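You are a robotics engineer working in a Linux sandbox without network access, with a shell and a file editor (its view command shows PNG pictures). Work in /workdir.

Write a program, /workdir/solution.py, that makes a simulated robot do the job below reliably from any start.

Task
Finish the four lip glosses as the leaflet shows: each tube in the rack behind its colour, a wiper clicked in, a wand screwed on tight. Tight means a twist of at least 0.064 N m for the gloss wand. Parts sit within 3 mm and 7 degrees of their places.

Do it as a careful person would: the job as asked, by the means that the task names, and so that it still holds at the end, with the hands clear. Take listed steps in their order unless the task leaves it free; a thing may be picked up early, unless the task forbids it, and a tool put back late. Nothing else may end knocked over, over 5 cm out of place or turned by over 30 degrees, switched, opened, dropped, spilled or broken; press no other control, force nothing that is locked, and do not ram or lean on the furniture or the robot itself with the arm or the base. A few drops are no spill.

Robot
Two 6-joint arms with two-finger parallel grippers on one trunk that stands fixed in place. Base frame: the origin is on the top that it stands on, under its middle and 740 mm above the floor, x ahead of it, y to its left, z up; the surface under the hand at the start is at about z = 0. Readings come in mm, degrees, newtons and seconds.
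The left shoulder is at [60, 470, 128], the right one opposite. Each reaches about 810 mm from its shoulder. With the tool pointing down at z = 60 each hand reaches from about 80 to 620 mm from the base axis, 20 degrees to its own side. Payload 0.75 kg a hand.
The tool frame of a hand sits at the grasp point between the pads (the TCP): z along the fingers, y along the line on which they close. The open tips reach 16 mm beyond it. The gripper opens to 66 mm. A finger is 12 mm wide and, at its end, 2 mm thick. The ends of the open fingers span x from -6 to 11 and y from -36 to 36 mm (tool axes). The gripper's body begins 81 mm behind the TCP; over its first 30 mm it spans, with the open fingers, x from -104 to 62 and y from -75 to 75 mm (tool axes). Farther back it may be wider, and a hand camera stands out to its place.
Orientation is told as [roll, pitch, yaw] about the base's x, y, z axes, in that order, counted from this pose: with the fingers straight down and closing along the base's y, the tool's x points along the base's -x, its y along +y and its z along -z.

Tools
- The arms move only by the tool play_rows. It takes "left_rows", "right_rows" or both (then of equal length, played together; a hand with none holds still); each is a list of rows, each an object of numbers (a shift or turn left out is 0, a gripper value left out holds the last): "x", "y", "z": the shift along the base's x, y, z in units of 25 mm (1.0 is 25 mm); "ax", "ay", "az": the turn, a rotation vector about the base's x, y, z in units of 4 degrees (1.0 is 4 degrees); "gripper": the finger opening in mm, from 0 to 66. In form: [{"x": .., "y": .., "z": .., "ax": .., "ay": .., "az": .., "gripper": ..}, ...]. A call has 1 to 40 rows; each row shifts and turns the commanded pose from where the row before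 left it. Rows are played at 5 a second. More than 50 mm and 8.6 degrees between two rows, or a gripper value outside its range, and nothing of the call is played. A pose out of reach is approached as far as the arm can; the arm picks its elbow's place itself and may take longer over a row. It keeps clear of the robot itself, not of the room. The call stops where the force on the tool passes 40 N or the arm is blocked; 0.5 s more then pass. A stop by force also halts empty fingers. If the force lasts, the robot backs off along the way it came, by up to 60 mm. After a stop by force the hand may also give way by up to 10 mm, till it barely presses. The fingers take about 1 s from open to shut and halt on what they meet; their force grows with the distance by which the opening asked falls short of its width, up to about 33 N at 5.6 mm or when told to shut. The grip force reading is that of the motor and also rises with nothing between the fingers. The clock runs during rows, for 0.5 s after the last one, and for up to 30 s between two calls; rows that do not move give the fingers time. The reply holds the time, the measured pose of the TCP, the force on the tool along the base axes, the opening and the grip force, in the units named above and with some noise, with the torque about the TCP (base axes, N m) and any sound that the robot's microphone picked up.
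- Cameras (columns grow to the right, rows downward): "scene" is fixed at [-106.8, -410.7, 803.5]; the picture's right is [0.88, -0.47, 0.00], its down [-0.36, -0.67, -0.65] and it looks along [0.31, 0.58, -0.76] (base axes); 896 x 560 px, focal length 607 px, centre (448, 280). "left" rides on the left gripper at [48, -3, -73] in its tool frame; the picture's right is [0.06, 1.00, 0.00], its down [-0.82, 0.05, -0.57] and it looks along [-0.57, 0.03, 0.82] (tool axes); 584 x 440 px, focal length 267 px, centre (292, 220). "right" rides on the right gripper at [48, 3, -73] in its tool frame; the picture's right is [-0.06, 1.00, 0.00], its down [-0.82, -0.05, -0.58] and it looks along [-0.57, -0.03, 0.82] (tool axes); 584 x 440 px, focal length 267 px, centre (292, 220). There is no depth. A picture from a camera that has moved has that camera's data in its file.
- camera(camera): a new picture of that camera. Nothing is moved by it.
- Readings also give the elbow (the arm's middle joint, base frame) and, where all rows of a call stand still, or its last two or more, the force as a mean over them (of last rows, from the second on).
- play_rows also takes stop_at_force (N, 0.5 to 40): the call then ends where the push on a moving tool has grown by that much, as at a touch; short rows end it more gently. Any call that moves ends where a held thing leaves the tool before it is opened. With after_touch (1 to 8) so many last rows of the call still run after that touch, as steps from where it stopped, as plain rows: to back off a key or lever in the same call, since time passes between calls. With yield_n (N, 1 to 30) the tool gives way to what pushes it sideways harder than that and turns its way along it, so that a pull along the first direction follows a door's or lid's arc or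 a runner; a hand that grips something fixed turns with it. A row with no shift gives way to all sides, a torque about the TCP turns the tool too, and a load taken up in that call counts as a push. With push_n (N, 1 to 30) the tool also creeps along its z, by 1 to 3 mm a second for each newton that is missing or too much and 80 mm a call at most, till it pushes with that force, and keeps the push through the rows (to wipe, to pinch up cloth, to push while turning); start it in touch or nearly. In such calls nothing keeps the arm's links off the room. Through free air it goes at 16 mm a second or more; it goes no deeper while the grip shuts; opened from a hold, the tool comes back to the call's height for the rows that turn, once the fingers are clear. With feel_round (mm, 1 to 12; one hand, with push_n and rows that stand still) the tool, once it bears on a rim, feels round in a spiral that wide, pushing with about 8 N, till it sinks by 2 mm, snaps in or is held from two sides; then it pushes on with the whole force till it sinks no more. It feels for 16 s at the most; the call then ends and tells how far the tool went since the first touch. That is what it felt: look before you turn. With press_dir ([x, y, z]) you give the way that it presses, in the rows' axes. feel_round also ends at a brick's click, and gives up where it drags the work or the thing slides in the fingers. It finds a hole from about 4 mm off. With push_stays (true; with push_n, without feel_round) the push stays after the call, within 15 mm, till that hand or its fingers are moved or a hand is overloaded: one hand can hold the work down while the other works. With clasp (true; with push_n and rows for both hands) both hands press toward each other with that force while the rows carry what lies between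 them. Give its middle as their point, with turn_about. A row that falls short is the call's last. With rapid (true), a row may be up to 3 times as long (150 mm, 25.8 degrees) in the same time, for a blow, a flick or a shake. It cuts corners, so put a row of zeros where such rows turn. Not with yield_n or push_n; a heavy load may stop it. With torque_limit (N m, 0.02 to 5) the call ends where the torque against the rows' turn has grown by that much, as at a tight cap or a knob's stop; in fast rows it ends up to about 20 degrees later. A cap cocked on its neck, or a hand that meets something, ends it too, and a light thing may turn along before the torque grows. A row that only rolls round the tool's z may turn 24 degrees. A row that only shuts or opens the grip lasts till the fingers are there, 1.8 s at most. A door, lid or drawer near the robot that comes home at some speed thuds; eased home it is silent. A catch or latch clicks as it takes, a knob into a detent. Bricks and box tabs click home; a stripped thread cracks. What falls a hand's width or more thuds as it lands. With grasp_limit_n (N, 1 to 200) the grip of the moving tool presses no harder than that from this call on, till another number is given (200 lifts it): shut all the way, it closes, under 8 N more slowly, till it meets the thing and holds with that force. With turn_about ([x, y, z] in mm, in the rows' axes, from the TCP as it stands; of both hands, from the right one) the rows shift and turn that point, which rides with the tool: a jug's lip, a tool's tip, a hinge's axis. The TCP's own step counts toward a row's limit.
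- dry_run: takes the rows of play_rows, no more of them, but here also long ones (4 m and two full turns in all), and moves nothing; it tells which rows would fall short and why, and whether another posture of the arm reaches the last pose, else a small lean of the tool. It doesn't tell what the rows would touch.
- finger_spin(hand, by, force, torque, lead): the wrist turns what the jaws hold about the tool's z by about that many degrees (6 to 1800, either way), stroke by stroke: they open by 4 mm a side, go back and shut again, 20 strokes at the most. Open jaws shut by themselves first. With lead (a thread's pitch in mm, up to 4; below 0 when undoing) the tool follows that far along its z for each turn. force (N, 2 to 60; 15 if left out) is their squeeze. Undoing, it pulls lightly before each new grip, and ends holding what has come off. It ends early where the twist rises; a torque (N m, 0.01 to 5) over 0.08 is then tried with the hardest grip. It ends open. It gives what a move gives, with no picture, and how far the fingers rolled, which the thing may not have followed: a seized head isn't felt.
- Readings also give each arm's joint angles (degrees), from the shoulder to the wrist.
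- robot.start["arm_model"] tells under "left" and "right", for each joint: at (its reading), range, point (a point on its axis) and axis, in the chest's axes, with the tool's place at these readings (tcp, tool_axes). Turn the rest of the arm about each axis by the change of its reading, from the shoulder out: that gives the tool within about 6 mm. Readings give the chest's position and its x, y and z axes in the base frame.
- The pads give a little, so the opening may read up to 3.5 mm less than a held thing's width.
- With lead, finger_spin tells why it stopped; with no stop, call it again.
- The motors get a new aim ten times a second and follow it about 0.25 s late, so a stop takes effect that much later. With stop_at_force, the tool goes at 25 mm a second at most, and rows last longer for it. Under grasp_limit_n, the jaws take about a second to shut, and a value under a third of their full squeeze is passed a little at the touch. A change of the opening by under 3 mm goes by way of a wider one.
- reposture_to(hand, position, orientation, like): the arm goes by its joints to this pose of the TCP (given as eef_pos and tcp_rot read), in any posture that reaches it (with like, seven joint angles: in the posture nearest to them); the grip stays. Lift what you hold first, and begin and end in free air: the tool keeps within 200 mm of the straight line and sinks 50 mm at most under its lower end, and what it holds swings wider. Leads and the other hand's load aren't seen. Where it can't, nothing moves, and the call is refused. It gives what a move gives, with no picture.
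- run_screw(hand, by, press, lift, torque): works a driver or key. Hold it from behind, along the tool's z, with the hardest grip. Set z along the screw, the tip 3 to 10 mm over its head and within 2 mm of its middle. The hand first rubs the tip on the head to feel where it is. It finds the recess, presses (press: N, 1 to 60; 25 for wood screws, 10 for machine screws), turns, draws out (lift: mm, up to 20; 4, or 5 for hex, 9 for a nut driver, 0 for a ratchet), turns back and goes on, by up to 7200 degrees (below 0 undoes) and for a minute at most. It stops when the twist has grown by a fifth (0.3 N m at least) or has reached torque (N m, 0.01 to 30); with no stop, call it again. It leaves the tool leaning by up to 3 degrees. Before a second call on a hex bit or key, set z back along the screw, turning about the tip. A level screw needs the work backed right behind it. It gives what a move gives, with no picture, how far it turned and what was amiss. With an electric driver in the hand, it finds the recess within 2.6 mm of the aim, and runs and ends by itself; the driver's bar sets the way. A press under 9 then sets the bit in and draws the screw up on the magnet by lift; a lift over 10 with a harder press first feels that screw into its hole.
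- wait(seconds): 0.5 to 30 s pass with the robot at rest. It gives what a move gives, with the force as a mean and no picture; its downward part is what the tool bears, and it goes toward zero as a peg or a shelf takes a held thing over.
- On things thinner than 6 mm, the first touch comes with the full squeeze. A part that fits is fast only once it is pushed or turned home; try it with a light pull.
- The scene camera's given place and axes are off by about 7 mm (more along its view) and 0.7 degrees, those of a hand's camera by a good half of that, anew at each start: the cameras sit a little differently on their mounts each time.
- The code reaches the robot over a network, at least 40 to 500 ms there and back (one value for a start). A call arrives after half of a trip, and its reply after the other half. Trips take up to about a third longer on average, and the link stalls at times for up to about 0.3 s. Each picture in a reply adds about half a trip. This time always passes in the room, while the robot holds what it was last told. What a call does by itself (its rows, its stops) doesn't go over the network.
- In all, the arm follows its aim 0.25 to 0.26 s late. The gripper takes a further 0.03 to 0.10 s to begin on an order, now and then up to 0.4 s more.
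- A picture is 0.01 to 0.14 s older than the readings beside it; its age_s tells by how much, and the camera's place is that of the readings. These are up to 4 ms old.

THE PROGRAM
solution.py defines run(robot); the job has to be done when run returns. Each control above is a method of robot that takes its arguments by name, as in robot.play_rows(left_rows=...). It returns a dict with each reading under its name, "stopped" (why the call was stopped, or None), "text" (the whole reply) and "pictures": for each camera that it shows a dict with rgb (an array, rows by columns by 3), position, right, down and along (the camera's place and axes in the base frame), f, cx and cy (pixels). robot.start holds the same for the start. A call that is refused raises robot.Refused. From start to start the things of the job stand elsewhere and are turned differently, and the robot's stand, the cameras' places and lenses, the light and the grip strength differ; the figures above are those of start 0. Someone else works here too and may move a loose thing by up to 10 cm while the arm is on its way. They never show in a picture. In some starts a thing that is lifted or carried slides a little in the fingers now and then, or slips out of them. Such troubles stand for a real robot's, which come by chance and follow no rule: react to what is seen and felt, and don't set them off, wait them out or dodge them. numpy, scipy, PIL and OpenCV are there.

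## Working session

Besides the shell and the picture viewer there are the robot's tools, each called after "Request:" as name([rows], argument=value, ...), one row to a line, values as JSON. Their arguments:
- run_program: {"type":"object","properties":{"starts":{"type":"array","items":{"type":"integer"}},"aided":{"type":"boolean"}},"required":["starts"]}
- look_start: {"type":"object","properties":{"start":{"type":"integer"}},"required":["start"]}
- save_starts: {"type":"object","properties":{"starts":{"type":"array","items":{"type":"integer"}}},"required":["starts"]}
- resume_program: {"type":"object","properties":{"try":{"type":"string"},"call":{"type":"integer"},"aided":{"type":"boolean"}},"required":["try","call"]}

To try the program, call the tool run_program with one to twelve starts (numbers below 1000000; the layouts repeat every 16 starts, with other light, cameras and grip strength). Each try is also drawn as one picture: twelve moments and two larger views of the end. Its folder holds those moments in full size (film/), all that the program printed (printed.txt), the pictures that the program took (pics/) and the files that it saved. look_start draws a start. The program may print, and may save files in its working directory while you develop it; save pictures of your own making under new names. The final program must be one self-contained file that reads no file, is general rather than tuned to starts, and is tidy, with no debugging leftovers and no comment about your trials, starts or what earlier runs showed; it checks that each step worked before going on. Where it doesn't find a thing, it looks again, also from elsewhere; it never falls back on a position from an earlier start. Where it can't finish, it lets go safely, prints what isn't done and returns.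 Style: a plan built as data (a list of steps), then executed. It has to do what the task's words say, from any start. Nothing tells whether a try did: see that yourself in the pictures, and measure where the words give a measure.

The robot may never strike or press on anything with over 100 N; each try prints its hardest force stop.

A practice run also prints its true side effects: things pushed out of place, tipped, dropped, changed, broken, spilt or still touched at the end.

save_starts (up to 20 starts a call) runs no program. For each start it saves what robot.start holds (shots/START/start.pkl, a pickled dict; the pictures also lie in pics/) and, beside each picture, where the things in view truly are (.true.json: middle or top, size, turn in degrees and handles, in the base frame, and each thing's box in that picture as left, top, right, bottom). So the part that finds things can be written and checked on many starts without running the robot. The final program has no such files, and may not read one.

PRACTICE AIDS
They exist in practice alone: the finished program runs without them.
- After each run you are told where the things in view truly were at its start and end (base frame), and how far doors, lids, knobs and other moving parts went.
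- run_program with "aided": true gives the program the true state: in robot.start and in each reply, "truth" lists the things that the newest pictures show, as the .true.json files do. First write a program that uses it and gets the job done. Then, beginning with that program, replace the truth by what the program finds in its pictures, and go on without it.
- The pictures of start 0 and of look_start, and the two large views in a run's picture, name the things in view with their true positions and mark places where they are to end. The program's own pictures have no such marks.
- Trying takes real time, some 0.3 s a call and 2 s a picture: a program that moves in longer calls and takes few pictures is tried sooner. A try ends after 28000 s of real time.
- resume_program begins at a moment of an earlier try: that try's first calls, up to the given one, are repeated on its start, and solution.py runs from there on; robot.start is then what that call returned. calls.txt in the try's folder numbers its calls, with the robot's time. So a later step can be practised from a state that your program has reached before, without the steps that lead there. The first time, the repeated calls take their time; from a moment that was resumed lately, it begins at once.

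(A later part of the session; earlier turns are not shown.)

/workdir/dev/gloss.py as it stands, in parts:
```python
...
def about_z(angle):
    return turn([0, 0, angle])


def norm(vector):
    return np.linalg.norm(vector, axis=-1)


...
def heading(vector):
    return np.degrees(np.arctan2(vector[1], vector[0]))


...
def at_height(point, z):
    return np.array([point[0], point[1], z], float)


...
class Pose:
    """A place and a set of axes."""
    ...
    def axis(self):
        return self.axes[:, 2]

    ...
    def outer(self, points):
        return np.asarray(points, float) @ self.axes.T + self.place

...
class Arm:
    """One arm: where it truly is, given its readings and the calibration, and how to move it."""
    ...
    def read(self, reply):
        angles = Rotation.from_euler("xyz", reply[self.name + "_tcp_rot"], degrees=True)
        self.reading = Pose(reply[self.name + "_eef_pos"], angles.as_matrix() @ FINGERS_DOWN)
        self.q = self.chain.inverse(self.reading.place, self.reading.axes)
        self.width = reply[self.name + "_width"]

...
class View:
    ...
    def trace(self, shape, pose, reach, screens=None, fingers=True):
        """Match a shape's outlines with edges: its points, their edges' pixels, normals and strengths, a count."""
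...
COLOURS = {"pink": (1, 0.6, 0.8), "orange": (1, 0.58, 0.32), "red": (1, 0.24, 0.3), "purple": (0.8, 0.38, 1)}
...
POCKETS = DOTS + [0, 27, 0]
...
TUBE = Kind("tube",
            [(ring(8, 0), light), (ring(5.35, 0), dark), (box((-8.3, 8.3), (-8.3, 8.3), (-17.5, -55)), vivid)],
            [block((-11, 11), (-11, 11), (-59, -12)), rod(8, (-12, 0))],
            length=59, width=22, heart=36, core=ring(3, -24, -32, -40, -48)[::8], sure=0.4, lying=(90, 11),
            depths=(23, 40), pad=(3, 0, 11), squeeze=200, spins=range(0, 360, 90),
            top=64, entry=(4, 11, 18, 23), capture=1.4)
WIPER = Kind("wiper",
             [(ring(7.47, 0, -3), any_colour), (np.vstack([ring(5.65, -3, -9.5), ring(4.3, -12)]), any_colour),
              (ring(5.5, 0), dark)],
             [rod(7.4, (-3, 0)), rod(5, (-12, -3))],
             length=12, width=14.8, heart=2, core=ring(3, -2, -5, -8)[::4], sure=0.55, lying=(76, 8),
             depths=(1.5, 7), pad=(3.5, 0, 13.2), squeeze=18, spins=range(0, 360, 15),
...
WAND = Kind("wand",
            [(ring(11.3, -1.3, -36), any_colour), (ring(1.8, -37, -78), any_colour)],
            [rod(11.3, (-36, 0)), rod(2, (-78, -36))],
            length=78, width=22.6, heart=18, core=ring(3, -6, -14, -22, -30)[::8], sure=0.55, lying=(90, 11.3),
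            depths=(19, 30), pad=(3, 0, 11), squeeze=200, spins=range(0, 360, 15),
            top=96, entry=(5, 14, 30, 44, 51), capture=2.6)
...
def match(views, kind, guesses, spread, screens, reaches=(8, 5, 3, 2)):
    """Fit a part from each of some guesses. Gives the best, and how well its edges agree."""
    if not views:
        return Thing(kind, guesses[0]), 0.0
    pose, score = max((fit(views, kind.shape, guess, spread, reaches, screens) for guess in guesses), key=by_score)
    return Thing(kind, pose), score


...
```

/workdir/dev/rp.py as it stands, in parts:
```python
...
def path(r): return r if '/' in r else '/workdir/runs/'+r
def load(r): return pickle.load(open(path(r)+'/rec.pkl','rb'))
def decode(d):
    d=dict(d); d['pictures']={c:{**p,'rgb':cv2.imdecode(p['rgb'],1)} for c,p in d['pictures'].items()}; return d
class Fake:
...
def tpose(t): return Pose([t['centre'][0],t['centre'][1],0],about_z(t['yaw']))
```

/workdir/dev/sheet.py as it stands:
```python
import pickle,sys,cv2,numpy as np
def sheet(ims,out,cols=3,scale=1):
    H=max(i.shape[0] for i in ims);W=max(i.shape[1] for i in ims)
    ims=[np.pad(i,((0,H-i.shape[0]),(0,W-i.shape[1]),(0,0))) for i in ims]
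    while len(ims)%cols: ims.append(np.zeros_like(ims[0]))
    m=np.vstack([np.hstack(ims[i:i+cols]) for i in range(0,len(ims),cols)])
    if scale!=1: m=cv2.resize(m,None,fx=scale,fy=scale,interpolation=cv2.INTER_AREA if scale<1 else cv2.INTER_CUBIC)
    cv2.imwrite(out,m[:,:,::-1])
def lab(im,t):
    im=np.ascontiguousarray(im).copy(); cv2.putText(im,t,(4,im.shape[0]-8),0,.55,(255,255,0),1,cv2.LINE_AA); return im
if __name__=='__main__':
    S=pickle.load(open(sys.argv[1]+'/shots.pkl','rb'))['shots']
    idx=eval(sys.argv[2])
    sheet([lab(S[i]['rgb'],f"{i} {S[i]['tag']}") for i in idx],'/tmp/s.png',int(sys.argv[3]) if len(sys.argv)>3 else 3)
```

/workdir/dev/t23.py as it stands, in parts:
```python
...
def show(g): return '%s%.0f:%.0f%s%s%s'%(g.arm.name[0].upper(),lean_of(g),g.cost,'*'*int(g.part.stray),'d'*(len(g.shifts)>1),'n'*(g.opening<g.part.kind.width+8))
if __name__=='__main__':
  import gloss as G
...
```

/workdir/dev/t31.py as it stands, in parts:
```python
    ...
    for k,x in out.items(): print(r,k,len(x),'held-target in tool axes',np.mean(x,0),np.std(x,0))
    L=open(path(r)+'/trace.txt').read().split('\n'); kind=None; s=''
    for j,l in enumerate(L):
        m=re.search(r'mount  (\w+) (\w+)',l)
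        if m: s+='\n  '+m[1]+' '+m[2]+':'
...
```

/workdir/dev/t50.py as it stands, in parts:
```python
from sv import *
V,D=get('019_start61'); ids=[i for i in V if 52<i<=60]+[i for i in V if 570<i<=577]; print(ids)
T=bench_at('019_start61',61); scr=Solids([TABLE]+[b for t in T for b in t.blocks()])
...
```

```bash
cd /workdir/dev; export OMP_NUM_THREADS=1; cat > t51.py <<'EOF'
from rp import *
import re
def vec(s): return np.array([float(x) for x in s.split()])
def attempts(r):
    D=load(r); L=open(path(r)+'/trace.txt').read().split('\n'); out=[]; F=Fake(D); A={h:Arm(F,h) for h in('left','right')}
    M=[n for n in D['notes'] if n[1]=='match']; E={n[0]-1:n[4] for n in D['notes'] if n[1]=='view'}; seat=None; n=0
    for l in L:
        m=re.search(r'mount  (\w+) (\w+)',l)
        if m: kind,col=m[1],m[2]; n=0
        m=re.match(r' *(\d+).*see_seat -> P\[(.*?)\]',l)
        if m: vi,seat=int(m[1])-1,vec(m[2])
        m=re.match(r' *(\d+).*let_in -> (\w+) off \[(.*)\]',l)
        if m and seat is not None:
            ms=[x for x in M if x[2]==vi and x[3]==kind]; d=D['log'][vi][2]; h=D['log'][vi][1]['camera']
            out.append(dict(r=r,kind=kind,col=col,n=n,vi=vi,end=int(m[1]),seat=seat,ok=m[2]=='True',off=vec(m[3]),load=Pose(ms[0][4],ms[0][5]),score=ms[0][6],truth=d['truth'],h=h,pic=d['pictures'][h])); n+=1; seat=None
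    return out
if __name__=='__main__':
  for k in sys.argv[2:]:
    for a in attempts('019_start'+k):
        if a['kind']!=sys.argv[1]: continue
        K={'tube':TUBE,'wiper':WIPER,'wand':WAND}[a['kind']]
        c=a['load'].outer([0,0,-K.length/2]); t=min((t for t in a['truth'] if K.name in t['name'] and 'tray' not in t['name']),key=lambda t:norm(c-t['centre']))
        rk=[t for t in a['truth'] if 'rack' in t['name']]
        if not rk: continue
        ts=tpose(rk[0]).outer(POCKETS[list(COLOURS).index(a['col'])])
        al=np.array(a['pic']['along']); R=about_z(heading(al))
        e=(c-t['centre'])@R; es=(a['seat']-at_height(ts,K.top))@R
        lat=(c-a['seat'])@R
        print(k,a['col'][:3],a['n'],'OK' if a['ok'] else '  ','rel',(es-e).round(1),'tilt',(np.degrees(a['load'].axis@R))[:2].round(1),t['tilt'],'sc %.2f'%a['score'],'from',lat.round(),'off',(a['off']@R).round(1))
EOF
python t51.py tube 48 49 53 60 62 | sed -e 's/  */ /g'
```

```text
48 pin 0 rel [ 5. -0.2 -4.2] tilt [-0.5 -0.1] 1 sc 0.66 from [ -9. -44. 38.] off [ 1.8 -1. 25.5]
48 pin 1 rel [ 3.7 0.2 -3.8] tilt [ 0. -0.2] 0 sc 0.66 from [ -4. -44. 41.] off [-1.2 0.6 24.1]
48 pin 2 rel [ 3.4 -0.1 -3.9] tilt [-0.3 -0.4] 1 sc 0.64 from [ -1. -44. 40.] off [ 0.3 0.4 24.5]
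48 pin 3 rel [ 4.7 -0.1 -4.7] tilt [-0.6 -0. ] 0 sc 0.66 from [ -5. -43. 41.] off [ 2.9 0.1 24.3]
48 pin 4 rel [ 1.5 0.3 -4.1] tilt [-1. -0.5] 7 sc 0.45 from [47. -5. 40.] off [-0.1 -0.2 20.2]
48 pin 5 rel [1. 0.2 0.5] tilt [0.9 0. ] 0 sc 0.59 from [23. -0. 36.] off [-0.3 0.6 18.6]
48 pin 6 rel [ 1.7 -0.7 0.2] tilt [-0. -0.1] 0 sc 0.60 from [23. -2. 36.] off [ 2.5 -1.1 21. ]
48 pin 7 OK rel [ 1.7 -0. 0.2] tilt [0.2 0.2] 0 sc 0.60 from [21. -1. 37.] off [ 0.7 -0.5 2. ]
48 ora 0 rel [ 3.8 -0.9 -3.4] tilt [-0. -0.1] 0 sc 0.66 from [-49. -20. 38.] off [ 0.9 -0.1 24.1]
48 ora 1 rel [ 3. -0.7 -2.8] tilt [-0.6 -0. ] 0 sc 0.64 from [-44. -17. 38.] off [-1.4 0.7 22.5]
48 ora 2 rel [ 2.6 -1. -2.5] tilt [-0. 0.1] 0 sc 0.65 from [-46. -39. 39.] off [ 0.6 0. 23.4]
48 ora 3 rel [ 2.9 -1.2 -3.2] tilt [-0.5 0.1] 0 sc 0.66 from [-46. -20. 39.] off [-0.8 0.6 22.7]
48 ora 4 rel [ 3.1 -0.6 -2.2] tilt [-0.3 0.3] 0 sc 0.65 from [-47. -39. 37.] off [-1. -0.1 21.1]
48 ora 5 rel [ 2.7 -1.3 -2.9] tilt [ 0.7 -0.2] 1 sc 0.66 from [-47. -18. 40.] off [-1.6 0.1 22.2]
48 ora 6 rel [ 2.2 -0.2 -1. ] tilt [ 0.3 -0.4] 1 sc 0.57 from [-21. -1. 37.] off [ 1.2 -0.7 22.4]
48 ora 7 OK rel [ 1.5 -0.7 0.6] tilt [ 0. -0.] 1 sc 0.60 from [-20. 1. 36.] off [ 1.2 -0.3 0.5]
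48 red 0 rel [ 2.4 -0.1 -0.3] tilt [0.4 0.1] 0 sc 0.64 from [-22. 2. 35.] off [ 2.3 0.1 21.2]
48 red 1 OK rel [ 1.8 -0.4 0.1] tilt [0.1 0.2] 1 sc 0.65 from [-20. 2. 39.] off [-1.4 -0.2 -0.4]
48 pur 0 rel [1.4 0.1 0.3] tilt [ 0.5 -0.1] 0 sc 0.61 from [-70. -59. 36.] off [-0.9 -0.4 18.3]
48 pur 1 rel [2.3 0. 0.4] tilt [-0.2 -0. ] 1 sc 0.62 from [-71. -61. 39.] off [ 2.4 1.3 20.2]
48 pur 2 OK rel [ 1.9 -0.3 0.3] tilt [-0.3 -0.2] 1 sc 0.63 from [-73. -58. 39.] off [-2.3 0.2 -1.4]
49 pin 0 rel [-0.7 1.9 1.9] tilt [ 0.5 -0. ] 1 sc 0.61 from [44. -3. 37.] off [-0.1 -0.9 18.5]
49 pin 1 rel [-0.8 1.5 1.1] tilt [-0.5 -0.2] 2 sc 0.63 from [44. -3. 44.] off [-0.5 -0.7 17.9]
49 pin 2 OK rel [-0.4 1.2 1.9] tilt [-0.1 0.1] 2 sc 0.63 from [43. -5. 42.] off [-1.5 0.3 -1.5]
49 ora 0 rel [0.8 0.9 0.1] tilt [ 0.9 -0.3] 0 sc 0.61 from [ 21. -21. 36.] off [-0.4 0.6 19.6]
49 ora 1 rel [0.4 1.1 0.2] tilt [-0.4 -0.1] 1 sc 0.61 from [ 22. -22. 41.] off [ 0.4 -0.9 22.3]
49 ora 2 rel [0.7 1.2 0.1] tilt [-0.8 0.2] 2 sc 0.57 from [ 20. -22. 42.] off [ 0.3 -0.1 22.3]
49 ora 3 OK rel [ 1.4 0.6 -1.2] tilt [-0.9 -0. ] 1 sc 0.53 from [ 21. -23. 42.] off [-0.1 -0.5 1.8]
49 red 0 rel [0.4 1.1 0.8] tilt [ 0.8 -0.4] 1 sc 0.60 from [ 23. -21. 34.] off [-0. 0.4 19.1]
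49 red 1 rel [0.3 1.7 0.4] tilt [-0.6 -0.2] 2 sc 0.59 from [ 22. -20. 39.] off [-1.1 0.2 18.4]
49 red 2 rel [0.6 1.4 0.1] tilt [-0.4 -0.1] 2 sc 0.61 from [ 21. -24. 42.] off [-0.9 0.8 19.7]
49 red 3 rel [0.3 1.3 0.6] tilt [-0.7 -0.1] 2 sc 0.61 from [ 23. -21. 41.] off [ 1.2 0.5 19.7]
49 red 4 rel [0.1 0.9 1.1] tilt [-0.4 -0.1] 2 sc 0.61 from [ 22. -22. 41.] off [ 1.5 0.2 20.4]
49 red 5 rel [0.5 0.9 0.4] tilt [-0.5 -0.1] 2 sc 0.59 from [ 20. -22. 42.] off [-0. -0.1 20.3]
49 red 6 rel [0.3 1.4 1.1] tilt [-0.7 0.2] 2 sc 0.61 from [ 23. -23. 42.] off [ 1.1 0.7 20.9]
49 red 7 OK rel [0.4 0.3 0.6] tilt [-0.3 0.1] 2 sc 0.60 from [ 21. -23. 40.] off [0.9 0.1 0.3]
49 pur 0 OK rel [0. 0.5 0.8] tilt [ 0.6 -0.3] 1 sc 0.59 from [ 20. -22. 34.] off [-0.6 -0.3 -0.1]
53 pin 0 rel [ 0.8 0.6 -0.7] tilt [-0.2 -0.3] 1 sc 0.53 from [43. -1. 39.] off [-0.9 0.8 20.1]
53 pin 1 rel [ 1.1 0.9 -0.7] tilt [-0.5 -0.2] 1 sc 0.53 from [44. -4. 43.] off [-0.7 1.2 20.3]
53 pin 2 rel [ 0.9 1.1 -0.6] tilt [-0.5 -0.5] 1 sc 0.54 from [43. -3. 44.] off [ 1. -1.3 22.6]
53 pin 3 OK rel [ 1.4 1.1 -0.8] tilt [-0.4 -0.2] 1 sc 0.52 from [44. -4. 43.] off [-0.2 0.2 0.9]
53 ora 0 OK rel [ 0.1 0.8 -0.5] tilt [-0.7 -0.2] 1 sc 0.54 from [ 42. -22. 40.] off [-1.1 0.5 8.3]
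53 red 0 rel [ 1.7 0.6 -0.3] tilt [0.9 0.4] 1 sc 0.63 from [-41. -20. 37.] off [-0.5 -0.5 19.8]
53 red 1 rel [ 1.6 0.9 -0.1] tilt [-0.1 0.3] 1 sc 0.64 from [-45. -22. 41.] off [-0.8 -0.3 20.1]
53 red 2 rel [1.4 0.4 0.7] tilt [ 0.3 -0.6] 1 sc 0.63 from [-46. -20. 33.] off [-1.5 -0.5 19.8]
53 red 3 rel [0.6 0. 0.2] tilt [0.1 0. ] 1 sc 0.64 from [-45. -20. 39.] off [ 0.4 -0.1 20. ]
53 red 4 rel [ 1.6 0.3 -0. ] tilt [-0.4 -0.1] 1 sc 0.63 from [-45. -19. 42.] off [-1.9 0.3 16.3]
53 red 5 rel [ 0.8 0.1 -0.2] tilt [0.3 0.2] 1 sc 0.65 from [-44. -21. 38.] off [ 0.8 -1.6 22.2]
53 red 6 rel [1.3 0.7 0.2] tilt [0.2 0.2] 1 sc 0.63 from [-47. -22. 40.] off [ 0.8 -0.1 22.3]
53 red 7 OK rel [ 0.9 0.8 -0.2] tilt [ 0.4 -0.5] 0 sc 0.62 from [-46. -18. 36.] off [0.7 0.2 0.7]
53 pur 0 OK rel [-0.7 1.1 1.6] tilt [ 0.7 -0.1] 0 sc 0.63 from [-21. 2. 41.] off [-0.2 0.6 1.3]
60 pin 0 rel [1.5 0.7 0.6] tilt [-0.5 -0.4] 1 sc 0.50 from [-70. -10. 38.] off [ 0.1 0.9 19.3]
60 pin 1 rel [ 0.2 0.3 -0. ] tilt [-0.1 -0.4] 1 sc 0.51 from [-68. -16. 39.] off [-1.1 0.6 19. ]
60 pin 2 rel [-0.1 0.8 0.1] tilt [-0.5 -0.3] 1 sc 0.51 from [-66. -14. 40.] off [-1.9 0.5 18.8]
60 pin 3 OK rel [-0.1 0.6 -0. ] tilt [-0.3 -0.6] 1 sc 0.51 from [-67. -12. 40.] off [0.1 0.1 0.2]
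60 ora 0 rel [0.9 0.2 1.1] tilt [ 0.2 -0.4] 1 sc 0.54 from [46. 22. 33.] off [ 3. 0.1 20.6]
60 ora 1 OK rel [0.4 0.2 0.5] tilt [-0.8 0.8] 2 sc 0.56 from [46. 22. 45.] off [-0.6 -0.4 -0.8]
60 red 0 rel [0.3 0.6 1.7] tilt [ 0.6 -0.3] 1 sc 0.57 from [44. -3. 31.] off [-0.7 0.3 17.5]
60 red 1 rel [-0.2 0.1 1.8] tilt [-0.7 0.1] 2 sc 0.57 from [44. -2. 43.] off [ 0.7 -0.6 22.2]
60 red 2 rel [0. 0.6 1.4] tilt [-0.8 0.6] 2 sc 0.56 from [44. -2. 44.] off [ 2. -0.2 20.3]
60 red 3 rel [-0.2 0.9 1.7] tilt [-0.7 0.4] 2 sc 0.58 from [45. -2. 43.] off [ 0.4 -0.4 22.4]
60 red 4 OK rel [0.2 0.6 1.1] tilt [-0.6 0.4] 2 sc 0.56 from [43. -3. 43.] off [-1.7 -0.6 2. ]
60 pur 0 rel [-0.5 0.6 0.6] tilt [ 0.9 -0.1] 0 sc 0.55 from [25. 19. 34.] off [-0.6 -0.5 17.8]
60 pur 1 rel [0.3 0.4 0.9] tilt [-0.6 -0. ] 2 sc 0.54 from [25. 20. 42.] off [-0.7 -0.4 17.9]
60 pur 2 rel [-0.5 0.3 0.7] tilt [ 0. -0.1] 1 sc 0.53 from [24. 20. 40.] off [-1.9 -0.2 18. ]
60 pur 3 OK rel [-0.2 0.5 1. ] tilt [-0.3 -0. ] 2 sc 0.55 from [24. 20. 42.] off [ 0.1 -0.2 -0.7]
62 pin 0 rel [0.2 0.5 2.2] tilt [-0. -0.] 1 sc 0.55 from [-44. -19. 35.] off [ 1.1 -0.9 17.8]
62 pin 1 rel [-0.2 0.7 2.5] tilt [-0.2 -0.6] 1 sc 0.56 from [-46. -19. 39.] off [ 0.9 -1. 17.8]
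62 pin 2 rel [-0.7 1.5 2.2] tilt [-0.2 -0. ] 1 sc 0.56 from [-48. -21. 40.] off [-0.2 -0.7 17.8]
62 pin 3 rel [-0.8 1.3 2.2] tilt [-0.2 -0.2] 1 sc 0.56 from [-46. -18. 39.] off [ 1.6 0.6 22.6]
62 pin 4 rel [-0.3 1.2 2.4] tilt [-0.2 -0.2] 1 sc 0.56 from [-46. -19. 40.] off [-0. -0.8 15.7]
62 pin 5 rel [ 0.1 1.5 -2. ] tilt [ 7.6 -0.9] 0 sc 0.44 from [-46. -19. 37.] off [ 1.4 0.3 18. ]
62 pin 6 rel [-0. 1.1 2.5] tilt [-0.1 -0.2] 0 sc 0.56 from [-49. -40. 37.] off [ 2.2 0.3 24.8]
62 pin 7 OK rel [-0.8 0.8 2.1] tilt [-0.3 -0.1] 1 sc 0.58 from [-44. -19. 38.] off [2.7 0.9 1.3]
62 ora 0 OK rel [0.5 0.6 1.4] tilt [-0.3 0.3] 1 sc 0.58 from [-22. -19. 39.] off [-0.9 0.3 -0.8]
62 red 0 rel [ 0.3 0.1 -0.4] tilt [-0.3 -0.1] 1 sc 0.50 from [-2. 1. 39.] off [-0.5 0.8 20.3]
62 red 1 rel [ 0.9 0.1 -0.8] tilt [-0.1 -0.2] 1 sc 0.52 from [-1. -1. 39.] off [-0.2 0.5 23.3]
62 red 2 rel [ 4.3 -1. -9.9] tilt [-2.5 -0.7] 1 sc 0.32 from [-3. 0. 45.] off [-1.4 1.1 20.7]
62 red 3 OK rel [ 1. -0.3 -0.4] tilt [-0. -0.1] 1 sc 0.51 from [-1. 0. 37.] off [ 0. -0.1 0.5]
62 pur 0 rel [ 0.8 -0.2 0.3] tilt [ 0.3 -0.1] 1 sc 0.49 from [ 1. 1. 37.] off [ 1.4 1.1 22.7]
62 pur 1 OK rel [ 1.6 -0.1 -0.2] tilt [-0.2 -0.3] 1 sc 0.47 from [-0. -1. 40.] off [-1.2 -0.6 0.3]
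```

```bash
cd /workdir; grep -n "feel_round" -r dev/*.py dev/src_018 | cut -c1-200; ls runs | tr '\n' ' '; grep -l feel_round runs/*/calls.txt; grep -h -i "felt\|feel" runs/0{0,1}*/printed.txt | cut -c1-260 | head -30
```

```text
dev/e6.py:72:                a.call('play_rows',left_rows=[{'x':0}]*10,push_n=6,feel_round=4); a.lead=np.zeros(6); print(off,'%.1f'%e,rel(),a.force,'%.0f s'%(r.time-t0),(a.reply['stopped'] or '')[:110
dev/e6.py:85:        a.call('play_rows',left_rows=[{'x':0}]*10,push_n=6,feel_round=4); a.lead=np.zeros(6); shot(a,'in'); print(tr(col,a.pose().place)); a.grip(34); say('open',a); C.touched()
002_start1 003_start0 004_start0 005_start3 005_start7 006_start3 006_start7 007_start3 008_start3 009_start15 010_start3 011_start3 011_start8 012_start0 012_start1 012_start11 012_start12 012_start14 012_start2 012_start4 012_start7 013_start11 013_start14 014_start11 014_start14 015_start11 016_start11 016_start27 016_start43 017_start11 017_start27 018_start15 018_start2 018_start4 018_start9 019_start48 019_start49 019_start51 019_start52 019_start53 019_start54 019_start55 019_start58 019_start59 019_start60 019_start61 019_start62 
```

```bash
cd /workdir; sed -n 50,100p dev/e6.py | cut -c1-330; head -c 600 runs/013_start11/calls.txt; for r in 013_start11 013_start14 014_start11 014_start14 015_start11; do echo == $r; cut -c1-240 runs/$r/printed.txt | head -30; done
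```

```text
            v=shot(a,tag); p,s=fit([v],shape,v.tool@H,[2,1,2,0,4,0],(8,5,3,2)); H2=v.tool.inverse()@p
            return v,H
        def lower(a,g,pt,steps,**o):
            for dz in steps:
                gg=g.shifted([0,0,dz]); a.play(np.linspace(a.q,a.joints_for(gg,a.q),4)[1:],**o); say('lower %g'%dz,a)
        import os; mode=(int(os.getcwd().split('start')[-1])//16)%3
        t=[t for t in T.values() if t['name'].startswith(col)][0]; a=L
        f=wrap(t['yaw']+90,90); c=at_height(t['centre'],64)
        travel(a,Pose(c+[0,0,55],hand_axes(f)),width=40); c=seek(shot(a,'tube'),NECK,c,64)
        ax=hand_axes(f); g=Pose(c+[0,0,-28]-ax@[3.5,0,16],ax)
        a.settle(g.shifted([0,0,34]),across=1,height=2); a.go(g,step=12); a.settle(g,across=.8,height=1); say('at tube',a); a.grip(0); say('gripped',a); C.touched()
        H=a.pose().inverse()@Pose(c,about_z(f)); H.place[1]=0; v,H=inhand(a,NECK,H,'held0')
        a.go(a.pose().shifted([0,0,20]),step=10); a.go(a.pose().shifted([0,0,70])); v,H=inhand(a,NECK,H,'held1'); print(tr(col,a.pose().place))
        ry=heading(S['rack'].axes[:,0]); hd=heading(S['rack'].outer(POCKETS[k])-a.shoulder); f=hd+wrap(ry-hd,90)
        goal=lambda dz:Pose(S['rack'].outer(POCKETS[k])+[0,0,59+dz],about_z(f))@H.inverse()
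        travel(a,goal(50)); v,H=inhand(a,NECK,H,'held2'); print('      rack',bool(rack(v)))
        a.go(goal(20)); v,H=inhand(a,NECK,H,'held3'); print('      rack',bool(rack(v)))
        pt=H.outer([0,0,-59])
        for off in ((2.5,0),(-2.5,0),(0,2.5),(0,-2.5),(2.5,2.5)):
            o=about_z(f)@np.r_[off,0]; a.go(goal(8).shifted(o),step=10); e=a.settle(goal(3).shifted(o),pt,.7,1); t0=r.time
            rel=lambda:(about_z(-f)@-a.miss(goal(0),pt)[:3]).round(1)
            if mode==0:
                a.call('play_rows',left_rows=[{'x':0}]*10,push_n=6,feel_round=4); a.lead=np.zeros(6); print(off,'%.1f'%e,rel(),a.force,'%.0f s'%(r.time-t0),(a.reply['stopped'] or '')[:110])
            else:
                for i in range(6):
                    gg=goal(-7 if i==0 else rel()[2]-5).shifted(o); q=a.joints_for(gg,a.q)
                    if i==0: a.play(np.linspace(a.q,q,4)[1:])
                    else:
                        R_=2+2*i; ang=np.linspace(0,2*np.pi,9); P=np.c_[R_*np.cos(ang),R_*np.sin(ang),0*ang]; P=np.vstack([[0,0,0],P,[0,0,-1]]); P[1:,2]-=2
                        a.call('play_rows',left_rows=[dict(zip('xyz',(d/25).tolist())) for d in np.diff(P,axis=0)]+[{'x':0}])
                    print(off,i,rel(),a.force)
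                    if rel()[2]<-5: break
                a.lead=np.zeros(6)
            a.go(Pose(a.pose().place+[0,0,12-rel()[2]],a.pose().axes),step=8); shot(a,'out'); print('     ',tr(col,a.pose().place),tr('rack',a.pose().place)[:2])
        a.go(goal(8),step=10); print('settle',a.settle(goal(3),pt,.7,1)); say('over pocket',a)
        a.call('play_rows',left_rows=[{'x':0}]*10,push_n=6,feel_round=4); a.lead=np.zeros(6); shot(a,'in'); print(tr(col,a.pose().place)); a.grip(34); say('open',a); C.touched()
        a.go(a.pose().shifted([0,0,60])); v=shot(a,'placed'); print(tr(col,a.pose().place),tr('rack',a.pose().place)); rack(v)
        top=tr(col,a.pose().place)[3][1]; n=seek(v,NECK,S['rack'].outer(POCKETS[k]),top); print('neck - pocket',n-S['rack'].outer(POCKETS[k]))
        # wiper
        t=[t for t in T.values() if 'wiper' in t['name'] and t['centre'][2]==21][0]; c=at_height(t['centre'],27); f=-5; ax=hand_axes(f)
        travel(a,Pose(c+[0,0,60],ax),width=28); c=seek(shot(a,'wiper'),WIP,c,27)
        g=Pose(c+[0,0,-3.5]-ax@[3.5,0,16],ax); a.settle(g.shifted([0,0,12]),across=1,height=2); a.settle(g,across=.7,height=.6); say('at wiper',a); a.grip(0,grasp_limit_n=12); say('gripped',a)
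        H=a.pose().inverse()@Pose(c,about_z(f)); H.place[1]=0; v,H=inhand(a,WIP,H,'held0')
        a.go(a.pose().shifted([0,0,15]),step=8); say('lifted',a); a.go(a.pose().shifted([0,0,70])); v,H=inhand(a,WIP,H,'held1'); print(tr('wiper',a.pose().place))
        f=hd; goal=lambda dz:Pose(n+[0,0,12+dz],about_z(f))@H.inverse()
        travel(a,goal(30)); v,H=inhand(a,WIP,H,'held2'); rack(v); n=seek(v,NECK,n,top)
        pt=H.outer([0,0,-12]); print('settle',a.settle(goal(8),pt,1,1.5,3)); v,H=inhand(a,WIP,H,'held3'); print('settle',a.settle(goal(1),pt,.5,.7,3)); say('over neck',a)
        lower(a,goal(0),pt,(-2,-5,-8)); v,H=inhand(a,WIP,H,'held4'); print(tr('wiper',a.pose().place)); a.grip(24); say('open',a); C.touched()
        a.go(a.pose().shifted([0,0,25])); v=shot(a,'dropped'); print(tr('wiper',a.pose().place))
        ax=hand_axes(f); a.grip(6); g=Pose(n+[0,0,16]-ax@[3.5,0,16],ax); a.settle(g,(0,0,16),.8,1.5); say('over',a)
        for i in range(5):
1 1.6 s play_rows
2 3.0 s play_rows
3 5.9 s play_rows
4 8.3 s play_rows
5 10.7 s play_rows
6 10.8 s camera
7 13.3 s play_rows
8 13.4 s camera
== 013_start11
Traceback (most recent call last):
  File "solution.py", line 746, in run
    a.go(Pose(np.array(p)*[1,a.side,1],hand_axes(0,l))); vs.append(shot(a,'survey'))
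    ~~~~^^^^^^^^^^^^^^^^^^^^^^^^^^^^^^^^^^^^^^^^^^^^^^^
  File "solution.py", line 288, in go
    stopped = self.play(self.line(goal, step), **options)
                        ~~~~~~~~~^^^^^^^^^^^^
  File "solution.py", line 275, in line
    raise Trouble(f"the {self.name} arm does not reach {goal.place.round()}")
<run_path>.Trouble: the left arm does not reach [330.  60. 250.]
real 15 cpu 1 robot 13 calls 8
== 013_start14
Traceback (most recent call last):
  File "solution.py", line 746, in run
    a.go(Pose(np.array(p)*[1,a.side,1],hand_axes(0,l))); vs.append(shot(a,'survey'))
    ~~~~^^^^^^^^^^^^^^^^^^^^^^^^^^^^^^^^^^^^^^^^^^^^^^^
  File "solution.py", line 288, in go
    stopped = self.play(self.line(goal, step), **options)
                        ~~~~~~~~~^^^^^^^^^^^^
  File "solution.py", line 275, in line
    raise Trouble(f"the {self.name} arm does not reach {goal.place.round()}")
<run_path>.Trouble: the left arm does not reach [330.  60. 250.]
real 15 cpu 1 robot 14 calls 8
== 014_start11
orange [254.12 -13.9   27.  ]
      seek [342.73 348.24  64.  ] 0.84
  46 at tube          [346.13 348.56  35.35] w 40.1 F [ 2.8  0.9 -2.9]  
  47 gripped          [346.46 348.66  35.96] w 21.2 F [ 2.9 -0.6  0.2]  
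      inhand [  3.59   0.   -12.07] -> [  2.87   0.31 -10.5 ] [ 0.  -3.1 -0. ] 0.70
      inhand [  2.87   0.31 -10.5 ] -> [ 1.94  0.38 -9.18] [ 0.   -0.15  0.  ] 0.55
([346.0, 346.0, 124.0], -87.0, 0, [94.0, 153.0])
      inhand [ 1.94  0.38 -9.18] -> [ 2.05  0.29 -9.25] [ 0.   -0.27  0.  ] 0.66
      rack False
      inhand [ 2.05  0.29 -9.25] -> [ 2.08  0.3  -9.35] [ 0.   -0.82 -0.  ] 0.75
      rack False
settle 0.7716516575518221
  64 over pocket      [253.88 -13.73  63.92] w 21.2 F [-3.6  7.9 -1.8]  
  65 lower -6         [253.78 -13.64  58.02] w 21.2 F [ 0.6 -1.1  2.6]  
                      miss [ 0.47 -0.39 -3.45]
  66 lower -18        [255.23 -15.97  57.41] w 21.2 F [ 1.3 -1.3 18. ]  
                      miss [ -1.13   2.41 -14.84]
  67 lower -24        [257.87 -15.14  37.02] w 21.2 F [ 0.7  0.1 15.7]  
                      miss [-3.75  1.25 -0.44]
  68 lower -28        [257.57 -15.15  36.82] w 21.2 F [-0.2  3.4 16.1]  
                      miss [-3.45  1.26 -4.24]
([255.0, -14.0, 35.0], -117.0, 4, [5.0, 65.0])
  70 open             [258.01 -15.04  37.02] w 33.8 F [-1.2  3.7  0.2]  
([253.0, -13.0, 35.0], -117.0, 0, [5.0, 64.0]) ([273.0, 6.0, 14.0], 63.0, 0, [0.0, 27.0])
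      seek [253.63 -12.71  64.  ] 0.82
neck - pocket [-0.49  1.19 37.  ]
      seek [246.67 288.09  27.  ] 0.91
  79 at wiper         [250.53 287.28  23.62] w 27.6 F [-0.1 -1.2  3.1]  
  80 gripped          [250.1  288.49  22.73] w 14.5 F [2.7 0.8 1.3]  
      inhand [ 3.39  0.   11.73] -> [4.21 0.06 9.61] [-0.    1.36 -0.  ] 0.87
== 014_start14
Traceback (most recent call last):
  File "solution.py", line 749, in run
    c=at_height(S['rack'].place,27); hd=heading(c-a.shoulder)
                ~^^^^^^^^
KeyError: 'rack'
real 19 cpu 2 robot 15 calls 10
== 015_start11
['stopped', 'text', 'time_s', 'left_eef_pos', 'left_tcp_rot', 'left_contact_force', 'left_ft_torque', 'left_width', 'left_finger_force', 'left_joint angles', 'left_elbow', 'right_eef_pos', 'right_tcp_rot', 'right_contact_force', 'right_ft_t
*open q6 -0.9 [250.7 -14.4  82.9] w 31.9 0.0 Tz -0.11 F [-0.1, 0.6, 2.1]    | [263.0, 54.0, 48.0] -162.0 124 83.0 | [265.0, -20.0, 41.0] -117.0 55 67.0 | [273.0, 6.0, 14.0] 63.0 0 27.0
back q6 -137.0 [253.9 -16.2  78.6] w 31.9 0.1 Tz -0.09 F [0.7, -0.4, 1.2]   
grip q6 -137.5 [253.1 -15.3  77.8] w 0.0 4.3 Tz -0.1 F [1.6, 3.2, 1.1]   
*turn q6 -98.4 [248.8 -17.   78.1] w 0.0 4.2 Tz 0.08 F [-3.8, -9.4, -1.1]    | [263.0, 54.0, 48.0] -162.0 124 83.0 | [265.0, -20.0, 41.0] -117.0 55 67.0 | [273.0, 6.0, 14.0] 63.0 0 27.0
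*turn q6 -59.5 [249.9 -16.1  78.1] w 0.0 4.1 Tz 0.1 F [-3.6, -6.5, -0.6]    | [263.0, 54.0, 48.0] -162.0 124 83.0 | [265.0, -20.0, 41.0] -117.0 55 67.0 | [273.0, 6.0, 14.0] 63.0 0 27.0
*turn q6 -20.3 [250.3 -15.4  70.7] w 0.0 4.5 Tz 0.14 F [4.1, 12.9, 0.2]    | [263.0, 54.0, 48.0] -162.0 124 83.0 | [265.0, -20.0, 41.0] -117.0 55 67.0 | [273.0, 6.0, 14.0] 63.0 0 27.0
*turn q6 19.6 [251.3 -15.   69.5] w 0.0 4.5 Tz 0.08 F [5.3, 12.3, -0.1]    | [263.0, 54.0, 48.0] -162.0 124 83.0 | [265.0, -20.0, 41.0] -117.0 55 67.0 | [273.0, 6.0, 14.0] 63.0 0 27.0
*turn q6 60.2 [255.  -16.8  70.5] w 0.0 4.0 Tz 0.08 F [6.1, 12.4, -0.5]    | [263.0, 54.0, 48.0] -162.0 124 83.0 | [265.0, -20.0, 41.0] -117.0 55 67.0 | [273.0, 6.0, 14.0] 63.0 0 27.0
*turn q6 101.8 [254.6 -15.6  71. ] w 0.0 4.3 Tz 0.07 F [4.4, 10.5, -1.0]    | [263.0, 54.0, 48.0] -162.0 124 83.0 | [265.0, -20.0, 41.0] -117.0 55 67.0 | [273.0, 6.0, 14.0] 63.0 0 27.0
*turn q6 142.5 [252.5 -18.8  71.8] w 0.0 3.8 Tz 0.08 F [0.7, 0.1, -1.0]    | [263.0, 54.0, 48.0] -162.0 124 83.0 | [265.0, -20.0, 41.0] -117.0 55 67.0 | [273.0, 6.0, 14.0] 63.0 0 27.0
open q6 142.7 [252.3 -18.8  72.1] w 32.1 0.1 Tz 0.06 F [-1.8, -4.6, -3.9]   
back q6 -139.7 [253.6 -15.5  77.7] w 32.1 0.1 Tz -0.07 F [2.8, 5.9, 0.6]   
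grip q6 -140.0 [253.2 -16.5  77.8] w 0.0 25.8 Tz 0.07 F [-0.8, -2.6, -1.0]   
*turn q6 -101.3 [249.7 -17.6  78.3] w 0.0 25.8 Tz 0.08 F [-5.7, -12.0, -1.3]    | [263.0, 54.0, 48.0] -162.0 124 83.0 | [266.0, -20.0, 40.0] -117.0 60 64.0 | [273.0, 6.0, 14.0] 63.0 0 27.0
*turn q6 -62.0 [249.9 -14.9  78. ] w 0.0 25.7 Tz 0.1 F [-0.9, -0.1, 0.5]    | [263.0, 54.0, 48.0] -162.0 124 83.0 | [266.0, -20.0, 40.0] -117.0 60 64.0 | [273.0, 6.0, 14.0] 63.0 0 27.0
*turn q6 -22.8 [249.9 -16.6  69.4] w 0.0 25.4 Tz 0.13 F [3.3, 9.8, -1.7]    | [263.0, 54.0, 48.0] -162.0 124 83.0 | [266.0, -20.0, 40.0] -117.0 60 64.0 | [273.0, 6.0, 14.0] 63.0 0 27.0
*turn q6 16.9 [250.3 -15.7  69.6] w 0.0 24.7 Tz 0.08 F [5.0, 12.4, 0.5]    | [263.0, 54.0, 48.0] -162.0 124 83.0 | [266.0, -20.0, 40.0] -117.0 60 64.0 | [273.0, 6.0, 14.0] 63.0 0 27.0
*turn q6 57.8 [253.8 -17.6  70.1] w 0.0 26.0 Tz 0.06 F [3.3, 7.8, -3.0]    | [263.0, 54.0, 48.0] -162.0 124 83.0 | [266.0, -20.0, 40.0] -117.0 60 64.0 | [273.0, 6.0, 14.0] 63.0 0 27.0
*turn q6 98.8 [253.9 -17.9  70.4] w 0.0 25.6 Tz 0.06 F [4.1, 9.4, 0.3]    | [263.0, 54.0, 48.0] -162.0 124 83.0 | [266.0, -20.0, 40.0] -117.0 60 64.0 | [273.0, 6.0, 14.0] 63.0 0 27.0
*turn q6 139.9 [253.3 -19.6  73.6] w 0.0 25.8 Tz 0.0 F [-0.6, -4.2, -1.3]    | [263.0, 54.0, 48.0] -162.0 124 83.0 | [266.0, -20.0, 40.0] -117.0 60 64.0 | [273.0, 6.0, 14.0] 63.0 0 27.0
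open q6 140.1 [253.3 -19.4  73.9] w 31.9 0.1 Tz 0.04 F [-1.4, -2.9, -2.4]   
back q6 -139.8 [254.2 -16.9  76.5] w 31.9 0.1 Tz -0.08 F [1.5, 3.0, -0.7]   
grip q6 -140.2 [253.4 -16.8  76.5] w 0.0 25.7 Tz 0.03 F [1.0, 3.6, -0.4]   
*turn q6 -101.3 [249.4 -17.5  78.6] w 0.0 26.2 Tz 0.08 F [-5.0, -11.7, -1.4]    | [263.0, 54.0, 48.0] -162.0 124 83.0 | [266.0, -20.0, 40.0] -117.0 60 64.0 | [273.0, 6.0, 14.0] 63.0 0 27.0
*turn q6 -62.5 [251.4 -15.7  78. ] w 0.0 25.9 Tz 0.09 F [0.7, 3.3, 0.8]    | [263.0, 54.0, 48.0] -162.0 124 83.0 | [266.0, -20.0, 40.0] -117.0 60 64.0 | [273.0, 6.0, 14.0] 63.0 0 27.0
*turn q6 -23.0 [250.1 -14.6  71.1] w 0.0 25.6 Tz 0.05 F [4.5, 9.0, -0.4]    | [263.0, 54.0, 48.0] -162.0 124 83.0 | [266.0, -20.0, 40.0] -117.0 60 64.0 | [273.0, 6.0, 14.0] 63.0 0 27.0
*turn q6 16.9 [250.5 -15.1  69.9] w 0.0 25.6 Tz 0.06 F [5.0, 12.9, 0.0]    | [263.0, 54.0, 48.0] -162.0 124 83.0 | [266.0, -20.0, 40.0] -117.0 60 64.0 | [273.0, 6.0, 14.0] 63.0 0 27.0
*turn q6 57.6 [254.4 -16.4  69.3] w 0.0 25.6 Tz 0.08 F [4.9, 11.0, -1.0]    | [263.0, 54.0, 48.0] -162.0 124 83.0 | [266.0, -20.0, 40.0] -117.0 60 64.0 | [273.0, 6.0, 14.0] 63.0 0 27.0
*turn q6 98.8 [252.9 -16.9  69.8] w 0.0 25.6 Tz 0.06 F [3.4, 8.0, -1.4]    | [263.0, 54.0, 48.0] -162.0 124 83.0 | [266.0, -20.0, 40.0] -117.0 60 64.0 | [273.0, 6.0, 14.0] 63.0 0 27.0
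```

```bash
cd /workdir; for r in 016_start43 016_start27 016_start11; do echo == $r; grep -E "^\(-?[0-9]" runs/$r/printed.txt | cut -c1-200 | head -16; done; cd dev; python - <<'EOF'
from rp import *
for r in ('016_start43','016_start27','016_start11'):
    D=load(r)
    for n,k,d in D['log']:
        if 'feel_round' in k: print(r,d['time_s'],d['stopped'],'|',d['text'][:0])
EOF
```

```text
== 016_start43
== 016_start27
== 016_start11
```

```bash
cd /workdir; for r in 016_start43 016_start27 016_start11; do echo == $r; tail -n 4 runs/$r/printed.txt | cut -c1-200; done; for r in 017_start11 017_start27; do echo == $r; head -n 3 runs/$r/printed.txt | cut -c1-200; done; ls -la dev/e?.py; cd dev; python - <<'EOF'
from rp import *
for f in sorted(glob.glob('/workdir/runs/01[3-7]*/rec.pkl')):
    D=pickle.load(open(f,'rb'))
    for n,k,d in D['log']:
        if 'feel_round' in k: print(f[14:26],d['time_s'],d['stopped'])
EOF
```

```text
== 016_start43
spin 0.1     q6  175.1 tip [253.5 -13.1  65.1] w 22.6 T -0.10 Fz 1 cap -25.0 1 95.0 tube -119.0 rack [274.0, 5.0] 63.0  the arm has no room for the st
133.0 4 416.6
spin 0.15    q6  175.1 tip [254.6 -13.6  65.1] w 22.4 T -0.09 Fz 1 cap -156.0 1 94.0 tube -118.0 rack [274.0, 5.0] 63.0  the arm has no room for the st
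real 613 cpu 13 robot 419 calls 164
== 016_start27
lim 0.12     q6 -148.5 tip [254.8 -14.5  71.2] w 21.5 T 0.10 Fz 2 cap 154.0 0 91.0 tube -120.0 rack [274.0, 5.0] 63.0  stopped in row 4 (right hand):
grip 200     q6 -150.0 tip [255.3 -14.4  71.2] w 21.6 T 0.09 Fz 1 cap 154.0 0 91.0 tube -120.0 rack [274.0, 5.0] 63.0  
lim 0.2      q6 -148.4 tip [255.1 -14.6  71.3] w 21.6 T 0.03 Fz 2 cap 154.0 0 91.0 tube -121.0 rack [274.0, 5.0] 63.0  stopped in row 4 (right hand):
real 615 cpu 15 robot 381 calls 233
== 016_start11
grip 33      q6 -149.8 tip [237.5  -8.4  62.2] w 0.0 T -0.07 Fz 3 cap 159.0 0 91.0 tube -119.0 rack [279.0, 32.0] 61.0  
roll         q6 -124.5 tip [237.5  -9.7  60.6] w 0.0 T -0.07 Fz 0 cap 159.0 1 92.0 tube -119.0 rack [279.0, 32.0] 61.0  
roll         q6  -99.4 tip [237.2  -9.9  60.5] w 0.0 T -0.08 Fz 2 cap 159.0 2 92.0 tube -119.0 rack [279.0, 32.0] 61.0  
real 663 cpu 16 robot 384 calls 257
== 017_start11
orange [254.93 -13.98  27.  ]
([343.0, 349.0, 124.0], -86.0, 1, [95.0, 154.0])
      rack True
== 017_start27
orange [251.71 -13.33  27.  ]
([344.0, 348.0, 124.0], -86.0, 0, [94.0, 154.0])
      rack True
-rw-r--r-- 1 agent agent  1282 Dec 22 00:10 dev/e1.py
-rw-r--r-- 1 agent agent  2629 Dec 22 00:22 dev/e2.py
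-rw-r--r-- 1 agent agent  8269 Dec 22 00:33 dev/e3.py
-rw-r--r-- 1 agent agent  1112 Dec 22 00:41 dev/e4.py
-rw-r--r-- 1 agent agent 10035 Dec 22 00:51 dev/e5.py
-rw-r--r-- 1 agent agent 11141 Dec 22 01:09 dev/e6.py
-rw-r--r-- 1 agent agent   333 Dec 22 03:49 dev/ed.py
017_start11/ 116.9 stopped in row 10 (left hand): it sank and bears again, or is held from two sides; the commanded pose is now the measured one
017_start11/ 147.9 None
017_start11/ 172.7 None
017_start11/ 202.9 None
017_start11/ 231.9 None
017_start11/ 257.8 None
017_start27/ 266.0 stopped in row 10 (left hand): it sank and bears again, or is held from two sides; the commanded pose is now the measured one
```

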